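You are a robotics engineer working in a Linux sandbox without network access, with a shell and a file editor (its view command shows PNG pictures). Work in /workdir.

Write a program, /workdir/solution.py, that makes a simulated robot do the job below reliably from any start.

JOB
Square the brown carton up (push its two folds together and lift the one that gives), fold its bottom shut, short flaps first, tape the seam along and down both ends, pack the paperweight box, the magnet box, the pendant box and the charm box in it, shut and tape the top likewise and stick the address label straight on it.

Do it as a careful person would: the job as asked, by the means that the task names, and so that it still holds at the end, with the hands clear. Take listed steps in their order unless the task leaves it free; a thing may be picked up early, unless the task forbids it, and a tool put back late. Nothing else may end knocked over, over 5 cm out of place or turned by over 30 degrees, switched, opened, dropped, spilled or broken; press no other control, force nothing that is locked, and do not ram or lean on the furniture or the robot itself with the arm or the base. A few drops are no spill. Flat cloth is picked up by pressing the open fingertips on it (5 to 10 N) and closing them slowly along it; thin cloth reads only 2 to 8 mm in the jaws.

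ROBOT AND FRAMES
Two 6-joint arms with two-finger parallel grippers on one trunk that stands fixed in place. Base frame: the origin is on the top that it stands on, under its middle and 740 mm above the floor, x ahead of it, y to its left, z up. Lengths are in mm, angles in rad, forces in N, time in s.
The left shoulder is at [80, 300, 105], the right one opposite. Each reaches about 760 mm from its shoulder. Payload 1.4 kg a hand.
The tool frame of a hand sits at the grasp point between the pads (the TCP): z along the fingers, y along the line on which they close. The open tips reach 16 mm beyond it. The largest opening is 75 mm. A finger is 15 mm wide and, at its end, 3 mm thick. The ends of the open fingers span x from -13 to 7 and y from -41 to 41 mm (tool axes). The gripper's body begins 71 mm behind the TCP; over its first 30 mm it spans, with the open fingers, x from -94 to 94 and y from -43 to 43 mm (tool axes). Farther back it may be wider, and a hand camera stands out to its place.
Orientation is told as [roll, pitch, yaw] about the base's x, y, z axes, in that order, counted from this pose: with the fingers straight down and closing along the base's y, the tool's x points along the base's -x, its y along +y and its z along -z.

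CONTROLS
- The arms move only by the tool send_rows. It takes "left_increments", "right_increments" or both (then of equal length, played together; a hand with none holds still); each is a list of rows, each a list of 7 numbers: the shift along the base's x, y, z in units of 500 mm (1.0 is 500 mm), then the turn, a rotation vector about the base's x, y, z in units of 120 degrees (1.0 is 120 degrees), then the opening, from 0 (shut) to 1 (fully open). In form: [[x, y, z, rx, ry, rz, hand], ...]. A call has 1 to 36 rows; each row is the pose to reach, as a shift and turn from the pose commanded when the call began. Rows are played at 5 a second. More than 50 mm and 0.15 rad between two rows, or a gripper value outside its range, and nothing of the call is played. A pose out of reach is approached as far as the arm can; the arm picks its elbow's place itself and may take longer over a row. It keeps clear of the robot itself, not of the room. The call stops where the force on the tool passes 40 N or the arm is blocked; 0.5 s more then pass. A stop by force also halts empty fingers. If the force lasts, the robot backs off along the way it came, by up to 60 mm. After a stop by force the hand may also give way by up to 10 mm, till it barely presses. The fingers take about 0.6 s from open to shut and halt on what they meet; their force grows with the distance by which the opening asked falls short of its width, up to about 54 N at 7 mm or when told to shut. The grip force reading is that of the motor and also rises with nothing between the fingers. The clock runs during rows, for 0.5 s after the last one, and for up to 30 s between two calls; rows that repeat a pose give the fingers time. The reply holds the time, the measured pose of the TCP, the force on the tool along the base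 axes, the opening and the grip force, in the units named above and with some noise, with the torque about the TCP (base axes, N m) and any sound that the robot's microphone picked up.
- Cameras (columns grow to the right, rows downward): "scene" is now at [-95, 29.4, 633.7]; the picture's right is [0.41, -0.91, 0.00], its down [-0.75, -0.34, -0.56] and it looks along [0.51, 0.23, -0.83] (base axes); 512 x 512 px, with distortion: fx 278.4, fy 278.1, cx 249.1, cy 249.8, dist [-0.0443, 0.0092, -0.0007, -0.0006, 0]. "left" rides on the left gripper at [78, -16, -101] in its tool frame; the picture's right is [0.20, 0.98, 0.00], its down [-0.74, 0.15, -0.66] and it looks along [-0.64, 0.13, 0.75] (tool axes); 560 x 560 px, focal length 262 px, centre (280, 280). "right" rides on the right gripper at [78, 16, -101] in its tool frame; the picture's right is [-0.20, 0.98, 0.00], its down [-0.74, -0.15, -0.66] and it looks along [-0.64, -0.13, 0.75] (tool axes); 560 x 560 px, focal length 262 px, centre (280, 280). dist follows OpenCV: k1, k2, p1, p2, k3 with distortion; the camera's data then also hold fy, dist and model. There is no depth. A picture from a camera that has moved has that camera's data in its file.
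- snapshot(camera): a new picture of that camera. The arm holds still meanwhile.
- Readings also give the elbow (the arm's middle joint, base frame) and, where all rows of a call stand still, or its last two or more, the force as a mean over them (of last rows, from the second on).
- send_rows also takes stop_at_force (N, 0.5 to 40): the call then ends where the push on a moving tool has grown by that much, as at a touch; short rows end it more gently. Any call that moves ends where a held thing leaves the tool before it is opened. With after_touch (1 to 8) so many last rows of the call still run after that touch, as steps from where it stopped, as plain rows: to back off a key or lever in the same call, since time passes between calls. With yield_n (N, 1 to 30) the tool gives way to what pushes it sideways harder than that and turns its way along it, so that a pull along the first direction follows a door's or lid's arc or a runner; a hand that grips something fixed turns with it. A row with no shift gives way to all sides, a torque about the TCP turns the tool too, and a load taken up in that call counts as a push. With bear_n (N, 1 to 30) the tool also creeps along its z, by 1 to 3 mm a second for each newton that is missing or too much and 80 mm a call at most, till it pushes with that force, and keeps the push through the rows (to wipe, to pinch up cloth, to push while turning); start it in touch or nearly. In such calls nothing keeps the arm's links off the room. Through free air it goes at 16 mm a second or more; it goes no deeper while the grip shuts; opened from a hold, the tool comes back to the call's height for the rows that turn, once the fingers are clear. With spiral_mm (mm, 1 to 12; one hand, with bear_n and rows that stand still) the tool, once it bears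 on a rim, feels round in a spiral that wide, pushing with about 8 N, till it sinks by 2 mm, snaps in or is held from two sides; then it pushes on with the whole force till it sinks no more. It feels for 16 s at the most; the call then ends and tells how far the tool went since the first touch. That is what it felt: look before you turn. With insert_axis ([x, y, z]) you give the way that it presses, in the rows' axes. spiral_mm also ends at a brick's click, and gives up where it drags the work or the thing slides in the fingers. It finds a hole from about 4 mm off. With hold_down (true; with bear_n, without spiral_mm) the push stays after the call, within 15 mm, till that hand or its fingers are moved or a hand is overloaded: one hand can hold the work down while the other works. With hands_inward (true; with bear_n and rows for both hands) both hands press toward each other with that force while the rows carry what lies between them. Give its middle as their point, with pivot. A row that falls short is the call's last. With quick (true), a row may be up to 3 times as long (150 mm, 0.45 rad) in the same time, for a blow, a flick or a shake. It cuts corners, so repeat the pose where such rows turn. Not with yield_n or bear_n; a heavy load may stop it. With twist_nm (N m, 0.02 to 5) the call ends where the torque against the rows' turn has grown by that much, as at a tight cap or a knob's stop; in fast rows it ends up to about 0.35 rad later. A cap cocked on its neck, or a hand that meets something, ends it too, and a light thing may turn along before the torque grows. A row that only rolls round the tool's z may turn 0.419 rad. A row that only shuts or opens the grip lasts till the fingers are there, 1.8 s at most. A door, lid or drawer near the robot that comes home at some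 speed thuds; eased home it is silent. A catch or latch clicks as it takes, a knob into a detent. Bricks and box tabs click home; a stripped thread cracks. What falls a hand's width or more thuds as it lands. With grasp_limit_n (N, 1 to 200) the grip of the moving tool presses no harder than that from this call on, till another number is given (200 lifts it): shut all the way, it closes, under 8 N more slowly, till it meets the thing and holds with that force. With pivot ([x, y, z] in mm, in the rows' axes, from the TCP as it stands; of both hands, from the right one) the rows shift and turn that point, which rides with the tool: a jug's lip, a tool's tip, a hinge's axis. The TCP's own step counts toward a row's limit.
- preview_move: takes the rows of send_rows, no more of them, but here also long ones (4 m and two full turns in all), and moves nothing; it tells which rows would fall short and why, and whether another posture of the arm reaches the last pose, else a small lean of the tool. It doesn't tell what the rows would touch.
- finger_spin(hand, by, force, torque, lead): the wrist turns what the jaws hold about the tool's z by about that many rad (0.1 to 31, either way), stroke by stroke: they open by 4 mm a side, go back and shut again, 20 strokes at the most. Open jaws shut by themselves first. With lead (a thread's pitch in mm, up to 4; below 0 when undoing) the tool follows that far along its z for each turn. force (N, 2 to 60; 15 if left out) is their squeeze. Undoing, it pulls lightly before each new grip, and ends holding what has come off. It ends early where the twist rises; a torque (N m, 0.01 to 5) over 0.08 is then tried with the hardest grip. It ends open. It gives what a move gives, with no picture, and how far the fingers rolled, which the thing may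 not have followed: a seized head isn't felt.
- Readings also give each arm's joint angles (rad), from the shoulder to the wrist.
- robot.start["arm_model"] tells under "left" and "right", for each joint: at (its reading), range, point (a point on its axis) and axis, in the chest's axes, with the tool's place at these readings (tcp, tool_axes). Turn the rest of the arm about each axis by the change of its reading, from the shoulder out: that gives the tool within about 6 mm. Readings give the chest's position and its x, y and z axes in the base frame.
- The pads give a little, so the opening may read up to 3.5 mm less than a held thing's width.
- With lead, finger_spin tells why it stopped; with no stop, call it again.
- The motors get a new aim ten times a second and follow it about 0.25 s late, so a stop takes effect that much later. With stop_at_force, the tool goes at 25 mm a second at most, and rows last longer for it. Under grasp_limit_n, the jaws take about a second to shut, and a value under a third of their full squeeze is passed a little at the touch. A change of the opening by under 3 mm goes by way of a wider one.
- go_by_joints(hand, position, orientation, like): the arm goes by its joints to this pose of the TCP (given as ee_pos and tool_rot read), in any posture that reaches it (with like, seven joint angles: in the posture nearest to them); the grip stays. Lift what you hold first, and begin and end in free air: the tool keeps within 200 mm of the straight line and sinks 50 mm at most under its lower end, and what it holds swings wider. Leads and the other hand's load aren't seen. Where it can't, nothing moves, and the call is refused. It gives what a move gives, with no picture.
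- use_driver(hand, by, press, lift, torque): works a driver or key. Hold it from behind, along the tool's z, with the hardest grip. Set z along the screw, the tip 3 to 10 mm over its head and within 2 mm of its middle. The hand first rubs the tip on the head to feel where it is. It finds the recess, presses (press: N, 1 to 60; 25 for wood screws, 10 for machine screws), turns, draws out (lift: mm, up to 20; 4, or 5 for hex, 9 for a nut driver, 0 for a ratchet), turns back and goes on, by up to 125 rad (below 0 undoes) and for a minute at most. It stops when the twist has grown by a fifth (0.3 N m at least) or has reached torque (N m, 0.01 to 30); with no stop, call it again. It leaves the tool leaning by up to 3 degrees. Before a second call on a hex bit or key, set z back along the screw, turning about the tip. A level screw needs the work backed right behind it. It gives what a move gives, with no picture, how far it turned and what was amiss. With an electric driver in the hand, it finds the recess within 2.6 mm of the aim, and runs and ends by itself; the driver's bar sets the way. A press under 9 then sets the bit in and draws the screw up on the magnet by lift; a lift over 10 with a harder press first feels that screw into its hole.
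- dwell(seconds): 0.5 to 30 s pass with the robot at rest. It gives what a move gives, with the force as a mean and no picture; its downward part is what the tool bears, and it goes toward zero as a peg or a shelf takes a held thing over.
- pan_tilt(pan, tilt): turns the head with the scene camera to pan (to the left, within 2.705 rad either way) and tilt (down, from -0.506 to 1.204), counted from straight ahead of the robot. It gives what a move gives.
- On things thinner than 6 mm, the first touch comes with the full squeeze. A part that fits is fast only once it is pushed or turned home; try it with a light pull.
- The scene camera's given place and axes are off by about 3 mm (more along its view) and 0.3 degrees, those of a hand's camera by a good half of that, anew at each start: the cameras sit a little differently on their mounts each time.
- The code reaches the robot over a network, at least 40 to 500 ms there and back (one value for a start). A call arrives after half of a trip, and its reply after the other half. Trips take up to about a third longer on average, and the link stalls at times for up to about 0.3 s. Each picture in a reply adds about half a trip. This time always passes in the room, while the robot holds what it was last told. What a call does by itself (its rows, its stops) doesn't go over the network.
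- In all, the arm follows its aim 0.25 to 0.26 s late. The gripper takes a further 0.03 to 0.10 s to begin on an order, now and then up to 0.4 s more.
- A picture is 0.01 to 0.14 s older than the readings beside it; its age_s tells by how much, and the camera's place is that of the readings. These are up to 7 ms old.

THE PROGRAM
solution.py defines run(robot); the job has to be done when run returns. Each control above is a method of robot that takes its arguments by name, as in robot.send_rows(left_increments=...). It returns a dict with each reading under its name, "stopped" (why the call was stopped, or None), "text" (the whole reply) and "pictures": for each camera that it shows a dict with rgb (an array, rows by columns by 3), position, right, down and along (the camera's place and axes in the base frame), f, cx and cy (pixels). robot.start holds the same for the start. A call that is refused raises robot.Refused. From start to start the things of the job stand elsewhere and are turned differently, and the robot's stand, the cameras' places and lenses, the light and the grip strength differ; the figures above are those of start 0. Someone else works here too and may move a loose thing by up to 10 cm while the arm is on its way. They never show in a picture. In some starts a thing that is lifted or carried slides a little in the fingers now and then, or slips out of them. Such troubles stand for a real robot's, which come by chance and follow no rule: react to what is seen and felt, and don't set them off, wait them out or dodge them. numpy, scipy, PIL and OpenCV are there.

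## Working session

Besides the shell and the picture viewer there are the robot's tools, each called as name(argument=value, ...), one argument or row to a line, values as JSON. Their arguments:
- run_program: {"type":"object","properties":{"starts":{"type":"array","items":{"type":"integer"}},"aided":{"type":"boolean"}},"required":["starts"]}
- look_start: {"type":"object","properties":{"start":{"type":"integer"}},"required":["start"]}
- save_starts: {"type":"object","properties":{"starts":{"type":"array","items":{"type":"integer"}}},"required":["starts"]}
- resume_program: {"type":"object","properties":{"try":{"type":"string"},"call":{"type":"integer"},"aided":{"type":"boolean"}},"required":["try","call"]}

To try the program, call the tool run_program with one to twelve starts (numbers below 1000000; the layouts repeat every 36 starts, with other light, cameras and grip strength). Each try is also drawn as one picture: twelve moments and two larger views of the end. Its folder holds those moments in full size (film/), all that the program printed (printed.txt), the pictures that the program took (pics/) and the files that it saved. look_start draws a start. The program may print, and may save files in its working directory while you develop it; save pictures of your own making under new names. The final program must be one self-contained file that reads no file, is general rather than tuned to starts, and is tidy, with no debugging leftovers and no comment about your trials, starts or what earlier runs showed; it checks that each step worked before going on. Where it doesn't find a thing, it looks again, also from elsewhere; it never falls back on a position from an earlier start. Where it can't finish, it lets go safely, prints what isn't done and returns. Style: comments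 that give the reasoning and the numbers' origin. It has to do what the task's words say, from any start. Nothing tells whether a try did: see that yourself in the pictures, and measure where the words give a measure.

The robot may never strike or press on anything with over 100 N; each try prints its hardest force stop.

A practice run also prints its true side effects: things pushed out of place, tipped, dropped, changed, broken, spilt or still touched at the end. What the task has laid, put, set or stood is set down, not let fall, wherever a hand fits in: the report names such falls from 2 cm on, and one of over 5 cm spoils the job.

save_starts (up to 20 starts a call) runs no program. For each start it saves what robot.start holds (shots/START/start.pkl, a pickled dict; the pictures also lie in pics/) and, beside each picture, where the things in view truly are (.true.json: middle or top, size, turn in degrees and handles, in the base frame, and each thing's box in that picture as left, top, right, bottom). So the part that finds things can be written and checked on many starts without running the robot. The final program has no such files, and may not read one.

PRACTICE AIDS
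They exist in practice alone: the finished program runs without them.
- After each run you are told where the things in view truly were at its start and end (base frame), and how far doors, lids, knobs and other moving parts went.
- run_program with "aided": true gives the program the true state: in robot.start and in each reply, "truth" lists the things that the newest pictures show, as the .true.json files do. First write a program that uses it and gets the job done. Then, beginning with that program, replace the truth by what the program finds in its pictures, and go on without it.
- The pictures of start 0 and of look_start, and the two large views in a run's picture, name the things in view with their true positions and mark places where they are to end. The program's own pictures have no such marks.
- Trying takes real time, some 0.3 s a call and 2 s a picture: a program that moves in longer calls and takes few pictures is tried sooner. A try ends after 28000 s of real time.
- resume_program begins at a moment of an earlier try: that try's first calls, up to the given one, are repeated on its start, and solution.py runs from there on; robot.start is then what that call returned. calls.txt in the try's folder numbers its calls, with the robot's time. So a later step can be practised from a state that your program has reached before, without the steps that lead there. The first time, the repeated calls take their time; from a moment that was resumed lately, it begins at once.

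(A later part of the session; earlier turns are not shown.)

run_program(
  starts=[0,1,13],
  aided=true,
)

```text
start 0: the program ran to its end; ended at 119 s after 87 calls; force stops 0; side effects: order pendant is still touched; picture: runs/081_start0/film.png
truly, at the start (base frame, mm): paperweight box middle [282.0, -10.0, 28.0], turned -160.0 degrees; brown carton inside top [254.0, 231.0, 74.0], turned 99.0 degrees; magnet box middle [186.0, -39.0, 28.0], turned -168.0 degrees; pendant box middle [310.0, -106.0, 28.0], turned -165.0 degrees; charm box middle [214.0, -135.0, 28.0], turned -157.0 degrees; address label middle [318.0, 682.0, 75.0], turned 81.0 degrees; brown carton front bottom flap middle [295.0, 237.0, 2.0], turned to 0.0 degrees (shut 90.0, open 0.0); brown carton left bottom flap middle [296.0, 207.0, 8.0], turned to 0.0 degrees (shut 90.0, open 0.0); brown carton back bottom flap middle [274.0, 375.0, 11.0], turned to 0.0 degrees (shut 90.0, open 0.0); brown carton left wall middle [214.0, 194.0, 8.0], turned to 2.0 degrees (shut 90.0, open 0.0); brown carton back wall middle [189.0, 362.0, 11.0], turned to 178.0 degrees (shut 90.0, open 0.0); goods board middle [248.0, -72.0, 4.0], turned -163.0 degrees; brown carton left top flap middle [133.0, 182.0, 8.0], turned to 0.0 degrees (shut 90.0, open 0.0); brown carton front top flap middle [124.0, 211.0, 2.0], turned to 0.0 degrees (shut 90.0, open 0.0); brown carton back top flap middle [103.0, 349.0, 11.0], turned to 0.0 degrees (shut 90.0, open 0.0); red tape gun middle [175.0, 523.0, 29.0], turned 176.0 degrees
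truly, at the end (base frame, mm): paperweight box middle [282.0, -10.0, 28.0], turned -160.0 degrees; brown carton inside top [254.0, 231.0, 74.0], turned 99.0 degrees; magnet box middle [186.0, -39.0, 28.0], turned -168.0 degrees; pendant box middle [281.0, -81.0, 27.0], turned -167.0 degrees; charm box middle [215.0, -135.0, 28.0], turned -157.0 degrees; address label middle [318.0, 682.0, 75.0], turned 81.0 degrees; goods board middle [248.0, -72.0, 4.0], turned -163.0 degrees; brown carton back bottom flap middle [274.0, 375.0, 11.0], turned to 0.0 degrees (shut 90.0, open 0.0); brown carton back wall middle [189.0, 362.0, 11.0], turned to 178.0 degrees (shut 90.0, open 0.0); brown carton left wall middle [214.0, 194.0, 8.0], turned to 2.0 degrees (shut 90.0, open 0.0); brown carton left top flap middle [133.0, 182.0, 8.0], turned to 0.0 degrees (shut 90.0, open 0.0); red tape gun middle [175.0, 523.0, 29.0], turned 176.0 degrees; brown carton left bottom flap middle [296.0, 207.0, 8.0], turned to 0.0 degrees (shut 90.0, open 0.0); brown carton front bottom flap middle [295.0, 237.0, 2.0], turned to 0.0 degrees (shut 90.0, open 0.0); brown carton front top flap middle [124.0, 211.0, 2.0], turned to 0.0 degrees (shut 90.0, open 0.0); brown carton back top flap middle [103.0, 349.0, 11.0], turned to 0.0 degrees (shut 90.0, open 0.0)
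truly, parts that move: brown carton front bottom flap turns from 90 (shut) to 0 (open) degrees: 0 at the start, 0 to 0 on the way, 0 at the end; brown carton left bottom flap turns from 90 (shut) to 0 (open) degrees: 0 at the start, 0 to 0 on the way, 0 at the end; brown carton back bottom flap turns from 90 (shut) to 0 (open) degrees: 0 at the start, 0 to 0 on the way, 0 at the end; brown carton left wall turns from 90 (shut) to 0 (open) degrees: 2 at the start, 2 to 2 on the way, 2 at the end; brown carton back wall turns from 90 (shut) to 0 (open) degrees: 178 at the start, 178 to 178 on the way, 178 at the end; brown carton left top flap turns from 90 (shut) to 0 (open) degrees: 0 at the start, 0 to 0 on the way, 0 at the end; brown carton front top flap turns from 90 (shut) to 0 (open) degrees: 0 at the start, 0 to 0 on the way, 0 at the end; brown carton back top flap turns from 90 (shut) to 0 (open) degrees: 0 at the start, 0 to 0 on the way, 0 at the end

start 1: the program ran to its end; ended at 198 s after 153 calls; force stops 0; side effects: order goods was pushed out of place; picture: runs/081_start1/film.png
truly, at the start (base frame, mm): paperweight box middle [243.0, -108.0, 28.0], turned -104.0 degrees; brown carton inside top [307.0, 225.0, 74.0], turned 119.0 degrees; magnet box middle [214.0, -203.0, 28.0], turned -112.0 degrees; pendant box middle [339.0, -136.0, 28.0], turned -109.0 degrees; charm box middle [310.0, -232.0, 28.0], turned -101.0 degrees; address label middle [277.0, 712.0, 75.0], turned 128.0 degrees; brown carton front bottom flap middle [344.0, 245.0, 2.0], turned to 0.0 degrees (shut 90.0, open 0.0); brown carton left bottom flap middle [355.0, 217.0, 8.0], turned to 0.0 degrees (shut 90.0, open 0.0); brown carton back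 bottom flap middle [277.0, 368.0, 11.0], turned to 0.0 degrees (shut 90.0, open 0.0); brown carton left wall middle [283.0, 178.0, 8.0], turned to 2.0 degrees (shut 90.0, open 0.0); goods board middle [277.0, -170.0, 4.0], turned -107.0 degrees; brown carton back wall middle [201.0, 327.0, 11.0], turned to 178.0 degrees (shut 90.0, open 0.0); brown carton left top flap middle [210.0, 138.0, 8.0], turned to 0.0 degrees (shut 90.0, open 0.0); brown carton front top flap middle [192.0, 163.0, 2.0], turned to 0.0 degrees (shut 90.0, open 0.0); red tape gun middle [254.0, 518.0, 29.0], turned -178.0 degrees; brown carton back top flap middle [125.0, 285.0, 11.0], turned to 0.0 degrees (shut 90.0, open 0.0)
truly, at the end (base frame, mm): brown carton middle [376.0, -34.0, 122.0], turned 88.0 degrees; paperweight box middle [284.0, -228.0, 28.0], turned -104.0 degrees; brown carton inside top [304.0, -32.0, 166.0], turned 88.0 degrees; magnet box middle [255.0, -324.0, 28.0], turned -112.0 degrees; pendant box middle [380.0, -257.0, 28.0], turned -109.0 degrees; charm box middle [350.0, -353.0, 28.0], turned -101.0 degrees; brown carton left wall middle [301.0, -131.0, 122.0], turned to 88.1 degrees (shut 90.0, open 0.0); brown carton right wall middle [307.0, 72.0, 122.0], turned to 88.1 degrees (shut 90.0, open 0.0); brown carton left bottom flap middle [301.0, -131.0, 204.0], turned to 0.0 degrees (shut 90.0, open 0.0); brown carton right bottom flap middle [307.0, 72.0, 204.0], turned to -0.0 degrees (shut 90.0, open 0.0); brown carton left top flap middle [301.0, -131.0, 39.0], turned to 1.2 degrees (shut 90.0, open 0.0); brown carton right top flap middle [307.0, 72.0, 39.0], turned to 0.0 degrees (shut 90.0, open 0.0); brown carton back wall middle [232.0, -25.0, 122.0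], turned to 91.9 degrees (shut 90.0, open 0.0); brown carton back bottom flap middle [233.0, -25.0, 208.0], turned to 0.4 degrees (shut 90.0, open 0.0); brown carton back top flap middle [232.0, -25.0, 35.0], turned to 0.0 degrees (shut 90.0, open 0.0); goods board middle [317.0, -290.0, 4.0], turned -107.0 degrees
truly, parts that move: brown carton front bottom flap turns from 90 (shut) to 0 (open) degrees: 0 at the start, 0 to 1.9 on the way, 1.3 at the end; brown carton left bottom flap turns from 90 (shut) to 0 (open) degrees: 0 at the start, 0 to 0 on the way, 0 at the end; brown carton back bottom flap turns from 90 (shut) to 0 (open) degrees: 0 at the start, 0 to 0.6 on the way, 0.4 at the end; brown carton left wall turns from 90 (shut) to 0 (open) degrees: 2 at the start, 2 to 135 on the way, 88.1 at the end; brown carton back wall turns from 90 (shut) to 0 (open) degrees: 178 at the start, 45 to 178 on the way, 91.9 at the end; brown carton left top flap turns from 90 (shut) to 0 (open) degrees: 0 at the start, 0 to 6.4 on the way, 1.2 at the end; brown carton front top flap turns from 90 (shut) to 0 (open) degrees: 0 at the start, 0 to 0.5 on the way, 0.5 at the end; brown carton back top flap turns from 90 (shut) to 0 (open) degrees: 0 at the start, 0 to 0 on the way, 0 at the end

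start 13: the program ran to its end; ended at 178 s after 115 calls; force stops 0; side effects: order carton right is still touched; order carton left is still touched; picture: runs/081_start13/film.png
truly, at the start (base frame, mm): brown carton middle [247.0, -187.0, 2.0], turned 98.0 degrees; paperweight box middle [182.0, -502.0, 28.0], turned -129.0 degrees; brown carton inside top [292.0, -181.0, 74.0], turned 98.0 degrees; magnet box middle [115.0, -576.0, 28.0], turned -137.0 degrees; pendant box middle [257.0, -568.0, 28.0], turned -134.0 degrees; charm box middle [190.0, -643.0, 28.0], turned -126.0 degrees; address label middle [277.0, 312.0, 75.0], turned 121.0 degrees; brown carton left bottom flap middle [333.0, -205.0, 8.0], turned to 0.0 degrees (shut 90.0, open 0.0); label feeder middle [254.0, 299.0, 38.0], turned 121.0 degrees; brown carton front bottom flap middle [333.0, -175.0, 2.0], turned to 0.0 degrees (shut 90.0, open 0.0); brown carton left wall middle [252.0, -217.0, 8.0], turned to 2.0 degrees (shut 90.0, open 0.0); brown carton left top flap middle [170.0, -229.0, 8.0], turned to 0.0 degrees (shut 90.0, open 0.0); brown carton front top flap middle [162.0, -199.0, 2.0], turned to 0.0 degrees (shut 90.0, open 0.0); red tape gun middle [208.0, 115.0, 29.0], turned -175.0 degrees; brown carton back bottom flap middle [313.0, -37.0, 11.0], turned to 0.0 degrees (shut 90.0, open 0.0); brown carton back wall middle [228.0, -49.0, 11.0], turned to 178.0 degrees (shut 90.0, open 0.0)
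truly, at the end (base frame, mm): brown carton middle [284.0, -157.0, 2.0], turned 91.0 degrees; brown carton inside top [329.0, -156.0, 74.0], turned 91.0 degrees; magnet box middle [115.0, -576.0, 28.0], turned -137.0 degrees; charm box middle [190.0, -643.0, 28.0], turned -126.0 degrees; address label middle [277.0, 312.0, 75.0], turned 121.0 degrees; brown carton left wall middle [284.0, -187.0, 8.0], turned to 2.0 degrees (shut 90.0, open 0.0); brown carton right wall middle [283.0, 13.0, 4.0], turned to 2.0 degrees (shut 90.0, open 0.0); brown carton left top flap middle [202.0, -188.0, 8.0], turned to 0.0 degrees (shut 90.0, open 0.0); brown carton left bottom flap middle [367.0, -186.0, 8.0], turned to 0.3 degrees (shut 90.0, open 0.0); brown carton right top flap middle [200.0, 12.0, 4.0], turned to -0.1 degrees (shut 90.0, open 0.0); brown carton back wall middle [283.0, -17.0, 11.0], turned to 178.0 degrees (shut 90.0, open 0.0); brown carton front top flap middle [198.0, -158.0, 2.0], turned to 0.0 degrees (shut 90.0, open 0.0); brown carton front bottom flap middle [371.0, -156.0, 2.0], turned to 0.0 degrees (shut 90.0, open 0.0); brown carton back top flap middle [196.0, -18.0, 10.0], turned to 0.5 degrees (shut 90.0, open 0.0); brown carton back bottom flap middle [369.0, -16.0, 11.0], turned to 0.0 degrees (shut 90.0, open 0.0); label feeder middle [254.0, 299.0, 38.0], turned 121.0 degrees
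truly, parts that move: brown carton left bottom flap turns from 90 (shut) to 0 (open) degrees: 0 at the start, 0 to 0.5 on the way, 0.3 at the end; brown carton front bottom flap turns from 90 (shut) to 0 (open) degrees: 0 at the start, 0 to 0 on the way, 0 at the end; brown carton left wall turns from 90 (shut) to 0 (open) degrees: 2 at the start, 2 to 2 on the way, 2 at the end; brown carton left top flap turns from 90 (shut) to 0 (open) degrees: 0 at the start, 0 to 0 on the way, 0 at the end; brown carton front top flap turns from 90 (shut) to 0 (open) degrees: 0 at the start, 0 to 0 on the way, 0 at the end; brown carton back bottom flap turns from 90 (shut) to 0 (open) degrees: 0 at the start, 0 to 0 on the way, 0 at the end; brown carton back wall turns from 90 (shut) to 0 (open) degrees: 178 at the start, 178 to 178 on the way, 178 at the end; brown carton back top flap turns from 90 (shut) to 0 (open) degrees: 0 at the start, 0 to 0.6 on the way, 0.5 at the end
```

```bash
cd /workdir; for s in 0 1 13; do echo "##### $s"; cat runs/081_start$s/log.txt | cut -c1-230; done
```

```text
##### 0
==== STEP 0 finding the things
7 8s get_bearings:122 L [399 295 140] off[2 0 -6] 6d F[3 -1 0] g75 R [396 -295 146] off[-0 1 -6] 8d F[-2 0 -4] g75
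8 10s get_bearings:123 L [330 419 230] off[-0 -1 -0] 0d F[2 0 3] g75
9 11s get_bearings:123 R [331 -419 230] off[1 1 0] 0d F[2 0 4] g75
44 62s get_bearings:132 L [330 418 230] off[0 -2 -0] 1d F[3 0 3] g75
73 99s get_bearings:132 R [332 -418 225] off[2 2 -5] 1d F[0 2 -2] g75
   gun [177. 522.] [176.] | [175.0, 523.0, 29.0] 176.0 tilt 0
   label [319. 684.] [-9.] | [318.0, 682.0, 75.0] 81.0 tilt 0
   paperweight box [283.  -9.] [17.] | [282.0, -10.0, 28.0] -160.0 tilt 0
   magnet box [186. -38.] [11.] | [186.0, -39.0, 28.0] -168.0 tilt 0
   pendant box [ 309. -106.] [14.] | [310.0, -106.0, 28.0] -165.0 tilt 0
   charm box [ 215. -135.] [22.] | [214.0, -135.0, 28.0] -157.0 tilt 0
   board [247. -72.] [16.] | [248.0, -72.0, 4.0] -163.0 tilt 0
   carton [199. 295.] [98.] | [199. 293.   6.] a=-81 ez=[-99. -15.  -0.] th=2 
CHECKPOINT before step 1 making room call 74 t 107.9 cpu 13
==== STEP 1 making room
75 SEE make_room:85 board [247. -72.] [16.] ov 0.93 | true None
76 SEE slide_board:29 paperweight box [283. -10.] [16.] ov 0.86 | true [282.0, -10.0, 28.0] -160.0 tilt 0
77 SEE slide_board:29 magnet box [186. -38.] [11.] ov 0.94 | true [186.0, -39.0, 28.0] -168.0 tilt 0
78 SEE slide_board:29 pendant box [ 309. -106.] [14.] ov 0.93 | true [310.0, -106.0, 28.0] -165.0 tilt 0
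79 SEE slide_board:29 charm box [ 215. -135.] [21.] ov 0.82 | true [214.0, -135.0, 28.0] -157.0 tilt 0
80 SEE slide_board:30 board [247. -72.] [16.] ov 0.93 | true None
81 114s drag:10 R [251 -76 87] off[2 2 4] 1d F[-0 -1 -0] g0
82 115s drag:11 R [250 -77 67] off[1 0 4] 1d F[1 0 1] g0
83 116s drag:11 R [250 -77 67] off[1 0 4] 1d F[-0 -1 1] g0
84 118s drag:12 R [249 -78 39] off[0 -1 31] 2d F[-2 0 26] g0
FAILED ^^^^^^^^^^^^^^^^^^^^^^^^^^^^^^^^^^^^^^^^^^^^^^^^^^^^^^^
  File "/workdir/src/e_carton.py", line 47, in slide_board
    drag(arms, lambda pose: fingertips(pose, *spot), [start, end], 8, 14)       # at 4 N only the fingers slide
    ~~~~^^^^^^^^^^^^^^^^^^^^^^^^^^^^^^^^^^^^^^^^^^^^^^^^^^^^^^^^^^^^^^^^^
  File "/workdir/src/e_carton.py", line 13, in drag
    check(all(arms.point(h)[2] < z + 12 for h in fingertips(way[0])), 'a finger has landed on something else')
    ~~~~~^^^^^^^^^^^^^^^^^^^^^^^^^^^^^^^^^^^^^^^^^^^^^^^^^^^^^^^^^^^^^^^^^^^^^^^^^^^^^^^^^^^^^^^^^^^^^^^^^^^^^
  File "/workdir/src/a_core.py", line 22, in check
    raise Trouble(what)
dv.Trouble: a finger has landed on something else

END [199. 293.   8.] a=-81 ez=[-99. -15.  -0.] th=2 
##### 1
==== STEP 0 finding the things
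7 7s get_bearings:122 L [398 295 141] off[0 0 -5] 6d F[-0 0 -2] g75 R [395 -296 149] off[-1 -1 -4] 8d F[2 -1 -0] g75
8 9s get_bearings:123 L [330 420 232] off[-0 -0 2] 0d F[1 -1 1] g75
9 10s get_bearings:123 R [331 -421 230] off[1 -1 -0] 0d F[2 -0 3] g75
44 60s get_bearings:132 L [330 421 225] off[-0 1 -5] 1d F[2 -1 1] g75
73 93s get_bearings:132 R [328 -416 228] off[-2 4 -2] 1d F[-2 2 -4] g75
   gun [255. 513.] [-177.] | [254.0, 518.0, 29.0] -178.0 tilt 0
   label [278. 709.] [38.] | [277.0, 712.0, 75.0] 128.0 tilt 0
   paperweight box [ 243. -108.] [-14.] | [243.0, -108.0, 28.0] -104.0 tilt 0
   magnet box [ 214. -204.] [-20.] | [214.0, -203.0, 28.0] -112.0 tilt 0
   pendant box [ 336. -136.] [-18.] | [339.0, -136.0, 28.0] -109.0 tilt 0
   charm box [ 312. -233.] [-16.] | [310.0, -232.0, 28.0] -101.0 tilt 0
   board [ 277. -170.] [-17.] | [277.0, -170.0, 4.0] -107.0 tilt 0
   carton [232. 268.] [118.] | [235. 266.   6.] a=-61 ez=[-88. -48.  -1.] th=2 
CHECKPOINT before step 1 making room call 74 t 101.1 cpu 12
==== STEP 1 making room
75 SEE make_room:85 board [ 277. -170.] [-17.] ov 0.83 | true [277.0, -170.0, 4.0] -107.0 tilt 0
76 SEE slide_board:29 paperweight box [ 243. -108.] [-14.] ov 0.85 | true [243.0, -108.0, 28.0] -104.0 tilt 0
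77 SEE slide_board:29 magnet box [ 214. -204.] [-20.] ov 0.93 | true [214.0, -203.0, 28.0] -112.0 tilt 0
78 SEE slide_board:29 pendant box [ 335. -136.] [-19.] ov 0.67 | true [339.0, -136.0, 28.0] -109.0 tilt 0
79 SEE slide_board:29 charm box [ 312. -233.] [-17.] ov 0.79 | true [310.0, -232.0, 28.0] -101.0 tilt 0
80 SEE slide_board:30 board [ 277. -170.] [-17.] ov 0.81 | true [277.0, -170.0, 4.0] -107.0 tilt 0
81 105s drag:10 R [269 -166  85] off[4 1 2] 1d F[-1 -1 0] g0
82 106s drag:11 R [265 -166  66] off[-0 0 3] 1d F[-0 -2 1] g0
83 106s drag:11 R [265 -166  65] off[-0 1 2] 1d F[-1 -0 1] g0
84 108s drag:12 R [267 -168  5] off[2 -1 -3] 1d F[-1 -1 5] g0
85 110s drag:14 R [304 -277  5] off[-4 14 -3] 3d F[-4 4 9] g0
86 111s drag:17 R [308 -291  5] off[-5 15 -3] 4d F[-5 5 10] g0
87 112s drag:17 R [308 -291  5] off[-5 16 -3] 4d F[-3 4 10] g0
88 113s drag:18 R [307 -288  6] off[-0 3 1] 2d F[2 -1 1] g0
89 114s drag:19 R [307 -288  78] off[-2 3 -5] 1d F[-1 -0 -2] g0
90 SEE slide_board:29 paperweight box [ 284. -228.] [-17.] ov 0.85 | true [284.0, -228.0, 28.0] -104.0 tilt 0
91 SEE slide_board:29 magnet box [ 255. -323.] [-21.] ov 0.92 | true [255.0, -324.0, 28.0] -112.0 tilt 0
92 SEE slide_board:29 pendant box [ 376. -256.] [-18.] ov 0.91 | true [380.0, -257.0, 28.0] -109.0 tilt 0
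94 SEE slide_board:29 charm box [ 356. -351.] [-12.] ov 0.92 | true [350.0, -353.0, 28.0] -101.0 tilt 0
96 SEE slide_board:30 board [ 317. -292.] [-17.] ov 0.81 | true [317.0, -290.0, 4.0] -107.0 tilt 0
CHECKPOINT before step 2 laying the flat carton in front call 97 t 119.4 cpu 13
==== STEP 2 laying the flat carton in front
98 SEE lay_flat_carton:71 carton [232. 268.] [119.] ov 0.97 | true [235. 266.   8.] a=-61 ez=[-88. -48.  -0.] th=2 
99 122s drag:10 L [282 366 84] off[2 -2 -1] 0d F[3 2 3] g0
100 126s drag:10 R [184 169 92] off[-0 2 7] 1d F[-2 -9 -4] g0
101 126s drag:11 L [282 367 67] off[3 -1 2] 0d F[0 1 2] g0 R [183 167 56] off[-1 -1 -9] 2d F[2 8 3] g0
102 127s drag:11 L [279 367 64] off[2 -2 -1] 0d F[0 -1 0] g0 R [183 167 56] off[-2 -1 -9] 2d F[1 6 1] g0
103 129s drag:12 L [280 367 12] off[0 -1 2] 0d F[-0 -1 8] g0 R [182 167 10] off[-2 0 0] 1d F[1 4 7] g0
104 133s drag:14 L [386 217  8] off[-29 32 -2] 8d F[-6 5 11] g0 R [230 64  9] off[-5 9 -1] 2d F[-0 4 7] g0
105 134s drag:17 L [411 188  8] off[-33 35 -2] 9d F[-7 5 10] g0 R [236 55  9] off[-5 9 -1] 2d F[-0 4 7] g0
106 135s drag:17 L [411 187  8] off[-36 36 -2] 10d F[-6 6 10] g0 R [236 55  9] off[-4 9 -1] 2d F[0 4 8] g0
107 136s drag:18 L [412 190 10] off[0 3 2] 1d F[2 -1 2] g0 R [234 56 11] off[-1 2 2] 1d F[-2 -4 -1] g0
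108 137s drag:19 L [414 187 78] off[-1 2 -7] 1d F[-1 1 -2] g0 R [233 52 75] off[-2 -3 -10] 1d F[-1 -1 -2] g0
109 SEE lay_flat_carton:71 carton [329. 118.] [93.] ov 0.98 | true [327. 121.   8.] a=-87 ez=[-100.   -5.   -1.] th=2 
110 139s drag:10 L [325 247 85] off[3 -0 -0] 1d F[2 -2 2] g0
111 140s drag:10 R [329 -14 81] off[-6 -2 -4] 1d F[-2 -1 -2] g0
112 141s drag:11 L [325 247 68] off[3 -0 3] 0d F[2 -2 2] g0 R [334 -12 69] off[-2 0 4] 0d F[2 2 2] g0
113 142s drag:11 L [321 248 65] off[2 0 -0] 0d F[2 -1 0] g0 R [334 -12 68] off[-3 0 3] 0d F[-1 0 1] g0
114 143s drag:12 L [321 248 11] off[-1 1 1] 1d F[1 0 6] g0 R [332 -15  8] off[-4 -3 -2] 1d F[0 1 3] g0
115 145s drag:14 L [317 249 12] off[12 -1 2] 2d F[4 -2 7] g0 R [318 -12  7] off[13 -2 -3] 2d F[4 2 6] g0
116 145s drag:17 L [307 250 12] off[14 -0 2] 2d F[4 -0 6] g0 R [303 -10  6] off[12 -2 -4] 2d F[4 1 8] g0
117 146s drag:17 L [307 250 12] off[16 -0 2] 3d F[3 1 7] g0 R [303 -10  6] off[10 -2 -4] 2d F[3 -1 7] g0
118 147s drag:18 L [309 251 12] off[2 1 0] 1d F[-3 1 -2] g0 R [305 -11  7] off[2 -1 1] 1d F[-2 -4 -0] g0
119 148s drag:19 L [304 252 80] off[-1 2 -5] 1d F[-1 0 -2] g0 R [304 -13 77] off[-1 -3 -8] 1d F[-2 -0 -2] g0
120 SEE lay_flat_carton:71 carton [309. 123.] [90.] ov 0.97 | true [308. 123.   8.] a=-90 ez=[-100.   -0.   -0.] th=2 
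CHECKPOINT before step 3 squaring the carton up call 121 t 149.8 cpu 15
==== STEP 3 squaring the carton up
122 152s open_carton:105 L [307 308 62] off[-2 2 -1] 1d F[0 -2 -0] g6
123 155s open_carton:105 R [310 -61 60] off[0 0 -2] 1d F[2 2 0] g0
124 156s open_carton:106 L [309 309 26] off[-0 3 3] 1d F[-0 -1 2] g6 R [311 -61 25] off[1 -0 3] 1d F[1 1 1] g0
125 157s open_carton:106 L [308 307 23] off[-0 4 0] 0d F[1 2 0] g6 R [311 -61 25] off[2 -1 3] 1d F[-1 0 2] g0
126 158s open_carton:107 L [310 308  3] off[2 5 0] 1d F[-2 2 6] g6 R [304 -65 -2] off[-5 -5 -4] 2d F[-1 -2 4] g0
127 159s open_carton:112 L [310 310  4] off[-1 1 0] 1d F[-1 -3 4] g6 R [304 -65  2] off[0 0 -4] 1d F[1 0 1] g0
128 160s open_carton:113 R [304 -57  4] off[0 -2 2] 0d F[1 -0 1] g0
129 161s open_carton:114 R [309 -31 -1] off[5 -16  0] 3d F[-3 -8 3] g0
130 162s open_carton:115 R [307 -33 -2] off[-2 -2 -0] 1d F[-2 -1 3] g0
131 163s open_carton:130 L [306 311  6] off[-4 -3 3] 1d F[0 7 -1] g6 R [306 -31  0] off[-1 2 2] 0d F[0 -7 2] g0
132 164s open_carton:132 L [302 309 27] off[-8 -4 -2] 2d F[-1 9 -1] g6 R [307 -30  2] off[0 3 4] 0d F[0 -10  0] g0
133 165s open_carton:132 L [301 307 28] off[-9 -6 -1] 3d F[0 12 0] g5 R [307 -29  3] off[0 4 5] 1d F[-1 -14 -1] g0
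134 166s open_carton:135 L [303 291 76] off[-7 -4 -1] 2d F[-0 13 3] g6 R [308 -27  5] off[2 6 7] 2d F[-1 -12  0] g0
135 168s open_carton:137 L [308 172 145] off[-2 -1 -3] 2d F[3 3 2] g6 R [309 -21 11] off[3 12 13] 4d F[1 -1 -2] g0
136 169s set_creases:154 L [308 153 128] off[-0 5 -6] 1d F[1 3 2] g30
137 172s set_creases:156 R [308 -162 101] off[0 1 -7] 1d F[-1 2 -1] g0
138 174s set_creases:157 L [303 73 95] off[-5 1 3] 1d F[-1 3 4] g30
139 178s set_creases:158 L [292 215 201] off[-1 -1 -4] 1d F[-1 -2 -2] g30
140 SEE square_up:165 carton [319.  44.] [92. 82.] ov 0.97 | true [318.  55.  73.] a=-89 ez=[-100.   -2.   -0.] th=79 
CHECKPOINT before step 4 standing it bottom up call 141 t 179.1 cpu 15
==== STEP 4 standing it bottom up
tumble [('left', 195, 33, 0, -27), ('left', 195, 33, 0, -47), ('left', 210, 38, 0, -27), ('left', 210, 39, 0, -47), ('right', 195, 167, 0, -27)]
142 184s tumble:219 L [318 192 112] off[3 0 1] 1d F[-0 1 0] g40
143 185s tumble:219 R [324 -77 101] off[2 -4 3] 1d F[-2 -1 1] g0
144 186s tumble:220 L [317 179 112] off[2 1 2] 1d F[-0 2 2] g40 R [321 -62 102] off[-1 -2 4] 1d F[-0 -0 0] g0
145 187s tumble:220 L [315 178 109] off[2 1 2] 1d F[0 2 0] g40 R [323 -60 100] off[0 -2 6] 1d F[1 -0 1] g0
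146 188s tumble:221 L [317 167 110] off[2 3 1] 1d F[-0 6 0] g40 R [318 -47 102] off[-3 -1 3] 1d F[-1 -4 0] g0
147 189s tumble:223 L [316 167 110] off[1 0 1] 0d F[2 5 -2] g40 R [318 -47 103] off[-4 1 4] 1d F[-3 -7 0] g0
148 195s tumble:226 L [266 79 145] off[-3 -0 -0] 0d F[-4 3 -1] g40 R [276 -128 152] off[-3 4 7] 2d F[2 -7 0] g0
149 196s tumble:228 L [270 78 122] off[1 -1 5] 1d F[-1 4 2] g40 R [276 -129 123] off[-4 3 6] 2d F[-1 -3 -0] g0
150 198s tumble:229 L [265 109 129] off[-3 0 -3] 1d F[-1 -1 -1] g40 R [278 -164 129] off[-3 -2 -3] 1d F[-2 2 -2] g0
FAILED                      ~~~~^^^^^^^^^^^^^^^^^^
  File "/workdir/src/a_core.py", line 270, in move
    part = {h: [self.between(h, self.aim[h], last[h], ends[h], (k + 1) / count, by_joints)
                ~~~~~~~~~~~~^^^^^^^^^^^^^^^^^^^^^^^^^^^^^^^^^^^^^^^^^^^^^^^^^^^^^^^^^^^^^^
  File "/workdir/src/a_core.py", line 258, in between
    return self.command(hand, aim) + (1 - t) * (q0 - self.command(hand, start))     # a change of load fades in
           ~~~~~~~~~~~~^^^^^^^^^^^
  File "/workdir/src/a_core.py", line 246, in command
    raise Trouble(f'the {hand} hand cannot reach {aim.p.round()} {q.round(2)}')
dv.Trouble: the left hand cannot reach [270. 159. 180.] [ 0.1 -0.3  2.2  1.4  1.3  2.2]

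END [304. -29. 122.] a=-92 ez=[   0.   -0. -100.] th=88 
##### 13
==== STEP 0 finding the things
7 8s get_bearings:122 L [392 295 142] off[-0 1 -6] 7d F[-1 0 -3] g75 R [395 -296 147] off[-1 0 -6] 8d F[3 1 -1] g75
8 9s get_bearings:123 L [331 421 230] off[1 1 -0] 1d F[1 -1 0] g75
9 11s get_bearings:123 R [330 -419 231] off[0 1 1] 0d F[3 -1 3] g75
36 56s get_bearings:132 L [326 419 227] off[-4 -1 -3] 1d F[-3 -3 -4] g75
65 102s get_bearings:132 R [330 -421 228] off[0 -1 -2] 1d F[-3 2 -4] g75
   gun [209. 113.] [-175.] | [208.0, 115.0, 29.0] -175.0 tilt 0
   label [277. 312.] [31.] | [277.0, 312.0, 75.0] 121.0 tilt 0
   paperweight box [ 184. -504.] [-42.] | [182.0, -502.0, 28.0] -129.0 tilt 0
   magnet box [ 117. -579.] [44.] | [115.0, -576.0, 28.0] -137.0 tilt 0
   pendant box [ 257. -569.] [-42.] | [257.0, -568.0, 28.0] -134.0 tilt 0
   charm box [ 194. -651.] [-42.] | [190.0, -643.0, 28.0] -126.0 tilt 0
   board [ 188. -574.] [-42.] | [186.0, -572.0, 4.0] -132.0 tilt 0
   carton [ 238. -117.] [98.] | [ 238. -118.    6.] a=-82 ez=[-99. -14.   0.] th=2 
CHECKPOINT before step 1 making room call 66 t 109.4 cpu 13
==== STEP 1 making room
67 117s pick_up:12 L [215 129 114] off[2 -3 2] 1d F[1 1 1] g60
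69 SEE pick_up:13 gun [208. 115.] [-175.] ov 0.91 | true [208.0, 115.0, 29.0] -175.0 tilt 0
70 118s pick_up:16 L [246 133 91] off[-1 -3 4] 1d F[-2 1 1] g60
71 119s pick_up:17 L [247 133 66] off[0 -4 4] 1d F[1 0 1] g60
72 120s pick_up:17 L [247 137 64] off[1 -3 2] 0d F[0 -0 0] g60
73 122s pick_up:18 L [247 137 17] off[1 -2 5] 1d F[-0 -0 2] g60
74 123s pick_up:21 L [246 136 11] off[1 -2 4] 1d F[-0 -1 2] g60
75 125s pick_up:22 L [246 136 11] off[1 -2 3] 0d F[0 -1 2] g22
76 127s take_gun:49 L [246 139 117] off[-0 3 -5] 1d F[-0 1 -6] g22
79 132s put_gun:69 L [257 478 113] off[1 3 1] 1d F[4 3 -3] g22
80 133s put_gun:70 L [258 478 37] off[2 4 5] 1d F[0 -0 -2] g22
81 134s put_gun:70 L [256 475 35] off[1 4 3] 1d F[2 2 -4] g22
82 136s put_gun:71 L [256 476 15] off[1 5 5] 1d F[3 1 -0] g22
83 137s put_gun:73 L [256 476 14] off[1 4 2] 1d F[-1 0 -2] g22
84 139s put_gun:74 L [256 475 14] off[1 4 2] 1d F[-1 -1 0] g60
85 140s put_gun:76 L [255 474 107] off[-2 -1 -5] 1d F[-0 -0 -2] g60
88 SEE put_gun:77 gun [214. 456.] [193.] ov 0.95 | true [217.0, 460.0, 29.0] -168.0 tilt 0
CHECKPOINT before step 2 laying the flat carton in front call 89 t 143.9 cpu 18
==== STEP 2 laying the flat carton in front
91 SEE lay_flat_carton:71 carton [ 238. -118.] [98.] ov 0.97 | true [ 238. -117.    7.] a=-82 ez=[-99. -14.   0.] th=2 
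92 150s drag:10 L [131 -2 90] off[-0 0 5] 1d F[2 -1 2] g0
93 152s drag:10 R [345 -234  89] off[0 1 4] 1d F[2 0 2] g0
94 153s drag:11 L [130 -3 71] off[-1 -1 6] 1d F[0 -0 1] g0 R [346 -234  69] off[0 0 4] 1d F[1 1 1] g0
95 154s drag:11 L [131 -2 70] off[-1 -1 5] 1d F[1 0 2] g0 R [345 -234  69] off[1 1 4] 1d F[0 -0 1] g0
96 156s drag:12 L [128  1  9] off[-3 2 -1] 1d F[0 -3 3] g0 R [340 -235  8] off[-5 -1 -2] 1d F[1 -1 3] g0
97 157s drag:14 L [177 24 10] off[-18 -6 -0] 4d F[-2 -3 9] g0 R [357 -235  3] off[-18 -5 -7] 4d F[-4 -2 5] g0
98 158s drag:17 L [195 32 10] off[-18 -4  0] 4d F[-4 0 8] g0 R [368 -231  3] off[-25 -6 -7] 5d F[-6 -1 4] g0
99 159s drag:17 L [195 32 10] off[-17 -2  0] 4d F[-4 2 8] g0 R [369 -232  3] off[-32 -8 -7] 6d F[-6 -2 7] g0
100 160s drag:18 L [193 31 11] off[-2 -1 1] 2d F[2 -2 2] g0 R [368 -231  4] off[-1 0 1] 1d F[3 0 3] g0
101 162s drag:19 L [194 32 79] off[-1 2 -6] 1d F[1 0 -2] g0 R [373 -231  79] off[-2 -1 -6] 1d F[-1 -1 -1] g0
102 SEE lay_flat_carton:71 carton [ 284. -101.] [90.] ov 0.97 | true [ 282. -102.    8.] a=-90 ez=[-100.   -0.   -0.] th=2 
CHECKPOINT before step 3 squaring the carton up call 103 t 163.2 cpu 19
==== STEP 3 squaring the carton up
104 166s open_carton:105 L [283 83 62] off[0 -0 -1] 1d F[0 0 -0] g6
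105 168s open_carton:105 R [286 -286  62] off[2 -2 -0] 0d F[1 0 0] g0
106 170s open_carton:106 L [285 82 26] off[2 -0 3] 1d F[0 -0 1] g6 R [285 -286  24] off[1 -1 2] 1d F[1 -1 1] g0
107 171s open_carton:106 L [283 83 25] off[1 -0 2] 1d F[1 -0 0] g6 R [283 -285  23] off[0 -2 1] 1d F[-0 -0 -0] g0
108 172s open_carton:107 L [279 86  0] off[-3 3 -3] 1d F[-0 -1 2] g6 R [284 -287  1] off[1 -4 -1] 1d F[-0 0 2] g0
109 173s open_carton:112 L [279 86  0] off[-0 0 -0] 1d F[2 -3 2] g6 R [280 -285  6] off[-3 2 -2] 1d F[-1 1 -1] g0
110 174s open_carton:113 R [284 -280  4] off[-0 -3 -2] 1d F[2 -1 -1] g0
111 176s open_carton:114 R [288 -243  5] off[4 -6 0] 1d F[0 -1 0] g0
112 176s open_carton:115 R [288 -243  5] off[0 0 3] 0d F[-1 -1 6] g0
FAILED Traceback (most recent call last):
  File "/workdir/dev/drv.py", line 67, in drive
    print('==== STEP',i,STEPS[i][0]); STEPS[i][1](b)
                                      ~~~~~~~~~~~^^^
  File "/workdir/src/e_carton.py", line 163, in square_up
    open_carton(bench)
    ~~~~~~~~~~~^^^^^^^
  File "/workdir/src/e_carton.py", line 118, in open_carton
    check(abs(shut - FLAT - 8) < 14, 'the folds are not between the fingers')
    ~~~~~^^^^^^^^^^^^^^^^^^^^^^^^^^^^^^^^^^^^^^^^^^^^^^^^^^^^^^^^^^^^^^^^^^^^
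  File "/workdir/src/a_core.py", line 22, in check
    raise Trouble(what)
dv.Trouble: the folds are not between the fingers

END [283. -87.   8.] a=-89 ez=[-100.   -1.   -0.] th=2 
```

View /workdir/runs/081_start0/film.png

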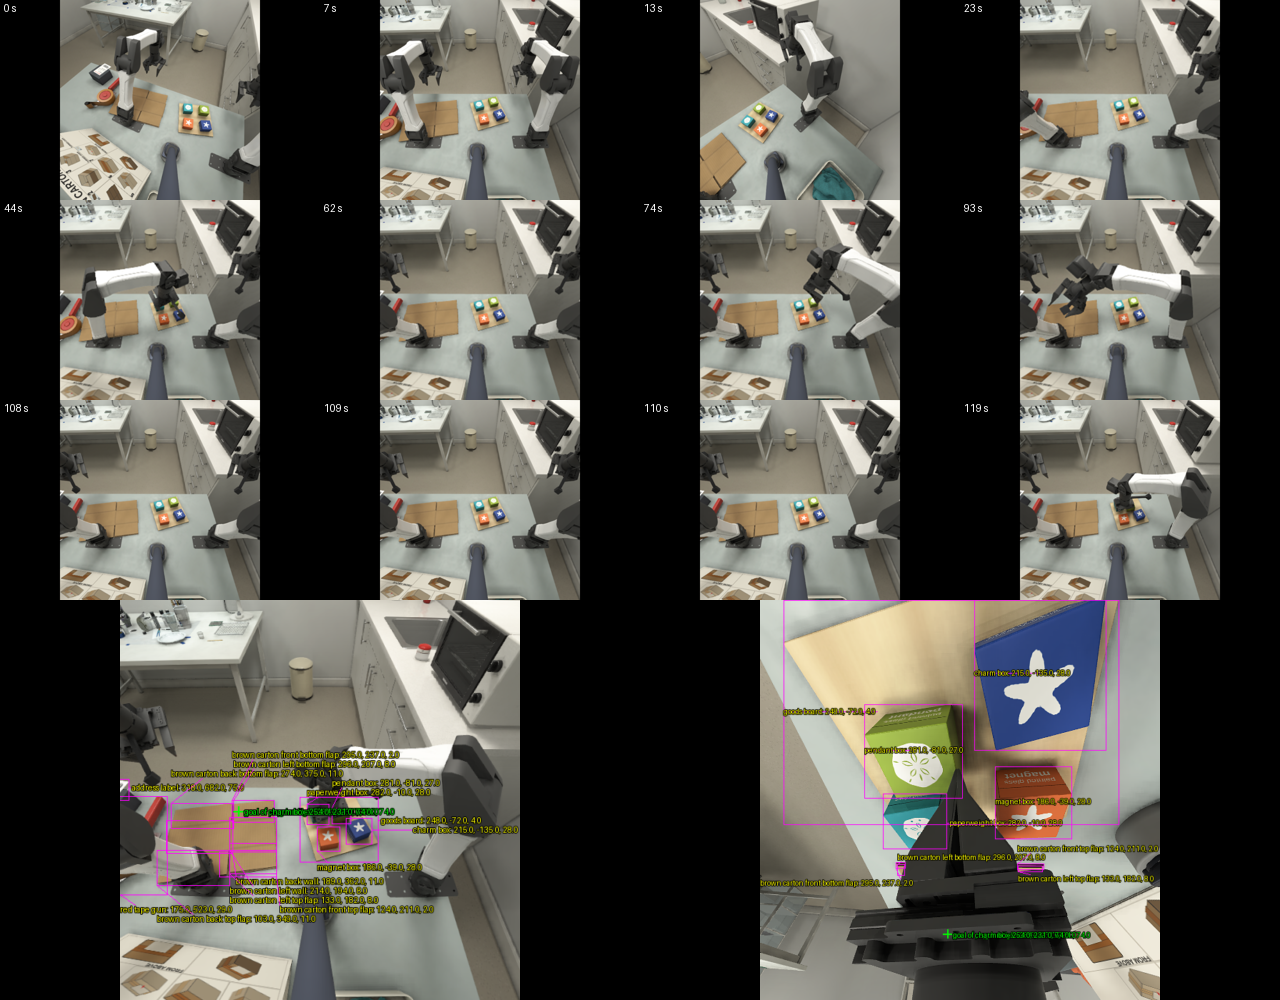

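```bash
cd /workdir; sed -n 1,200p dev/ex1.py | cut -c1-220 | head -70; cat runs/081_start0/printed.txt | tail -5
```

```text
from dv import *
def flat(b):
    t=b.robot.fresh.get('brown carton') or b.robot.fresh['inside']; a=t['yaw']*DEG; u=heading(a); w=heading(a-np.pi/2)
    return vec(*t['top'][:2],0)-45.5*w if 'top' in t else vec(*t['centre'][:2],0),a,u,w
PARK={'left':Aim([230,470,200],down(.8,.6)),'right':Aim([230,-470,200],down(-.8,.6))}
def gun_aim(c,a): return Aim(vec(*c[:2],12)-40*heading(a)-18*heading(a+np.pi/2),down(a+np.pi),60)
def park_gun(b):
    g=b.robot.T['red tape gun']; A=gun_aim(g['centre'],g['yaw']*DEG); B=gun_aim([230,480],np.pi)
    b.move(left=A.but(90*UP),by_joints=True); b.move(left=A,speed=100); b.grip('left',0)
    b.load['left']=(4.5,vec(45,0,0))
    b.move(left=[A.but(110*UP,gap=0),A.but(110*UP+130*X,gap=0),B.but(110*UP+110*X,gap=0),B.but(110*UP,gap=0)]); b.move(left=B.but(gap=0),speed=80)
    b.load['left']=None; b.grip('left',60); b.move(left=B.but(110*UP))
def drag(b,c1,a1):
    c,a,u,w=flat(b)
    def pose(c,a,z,f):
        u=heading(a); m=c+70*u
        return {h:Aim(m+s*100*u+z*UP,down(a-np.pi/2,.25,bearing(h,m)),70,-f*UP) for h,s in zip(HANDS,(1,-1))}
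    b.move(**pose(c,a,80,0),by_joints=True); b.move(**pose(c,a,10,0),speed=100); b.move(**pose(c,a,10,5)); show(b)
    goal=pose(c1,a1,10,5); b.move(**goal,speed=80)
    for _ in range(2): b.move(**{h:b.aim[h].but((goal[h].p-b.point(h))*vec(1,1,0)) for h in HANDS},speed=80)
    show(b); b.move(**{h:goal[h].but(p=b.point(h),push=0*X) for h in HANDS}); b.move(**pose(c1,a1,70,0))
def pop(b,gap=7,lean=45):
    c,a,u,w=flat(b); A,B=c-100*u,c+240*u
    dirs={'left':a+np.pi+15*DEG,'right':a-25*DEG}; inw={'left':-u,'right':u}
    R={h:down(dirs[h]+(np.pi/2 if h=='left' else -np.pi/2),(lean if h=='left' else 42)*DEG,dirs[h]) for h in HANDS}
    aim={'left':Aim(B+14*u+4*UP,R['left'],gap),'right':Aim(A-14*u+2*UP,R['right'],0)}
    b.move(**{h:aim[h].but(50*UP) for h in HANDS},by_joints=True)
    b.move(**{h:aim[h].but(push=-2*UP) for h in HANDS},speed=80); show(b)
    for h in HANDS: aim[h].p[2]=b.point(h)[2]
    for h in HANDS: aim[h].p=b.point(h)
    r=aim['right']; b.move(left=aim['left'].but(push=-2*UP),right=r.but(7*UP)); show(b,'right')
    b.move(right=r.but(10*u+4*UP),speed=40); show(b,'right')
    dz=r.p[2]+2-b.point('right')[2]
    b.move(right=r.but(50*u+(4+dz)*UP),speed=50); show(b)
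    b.move(right=r.but(p=vec(*b.point('right')[:2],r.p[2]),push=2*u-3*UP)); show(b); angles(b)
    P={h:b.point(h) for h in HANDS}; d0=norm(P['left']-P['right']); print('d0',d0)
    def at(t,f,lift=0):
        t=t*DEG; pb=P['left']+140*((np.cos(t)-1)*u+np.sin(t)*UP)+lift*UP; d=unit(pb-P['right'])
        return dict(left=aim['left'].but(p=pb,push=-f*d),right=aim['right'].but(p=P['right'],push=f*d-1*UP))
    def theta(): return np.arccos(np.clip(((340-d0+norm(b.point('left')-b.point('right')))**2-200**2-140**2)/56000,-1,1))/DEG
    b.move(**at(0,10)); 
    for f in (12,16,20,24):
        b.move(**at(0,f,25),speed=100); print(f,'theta',theta()); show(b); angles(b)
        if theta()>25: break
    for t,f in ((30,14),(50,10),(70,8),(90,6)):
        b.move(**at(t,f,4),speed=100); print(t,'theta',theta()); show(b); angles(b)
    b.P=P
def overbend(b,top=137):
    u=heading(92*DEG); L=b.aim['left']; hinge=vec(286,-163,2)+100*u; hinge[0]=b.point('left')[0]
    def at(t,gap,f,lean,inn=0):
        d=np.cos(t*DEG)*u+np.sin(t*DEG)*UP; dirn=angle_of(-u)+15*DEG
        R=down(dirn+np.pi/2,lean*DEG,dirn)
        return Aim(hinge+142*d+inn*R[:,2],R,gap,f)
    b.move(left=at(100,30,-5*UP-2*u,40,10),speed=60); show(b); angles(b)
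    r=b.aim['right']; b.move(right=[r.but(-30*u+8*UP,push=0*X),r.but(-130*u+60*UP,push=0*X)],speed=150); show(b); angles(b)
    for t in (112,124,top):
        b.move(left=at(t,30,-4*UP-1.5*u,40-(t-100)*.4,7),speed=60); show(b,'left'); angles(b)
    b.move(left=[at(115,30,0*X,30,0),at(95,30,0*X,30,-20)],speed=60); show(b,'left'); angles(b)
    b.move(left=b.aim['left'].but(80*u+20*UP)); angles(b)
    b.call('dwell',seconds=10); angles(b)
```

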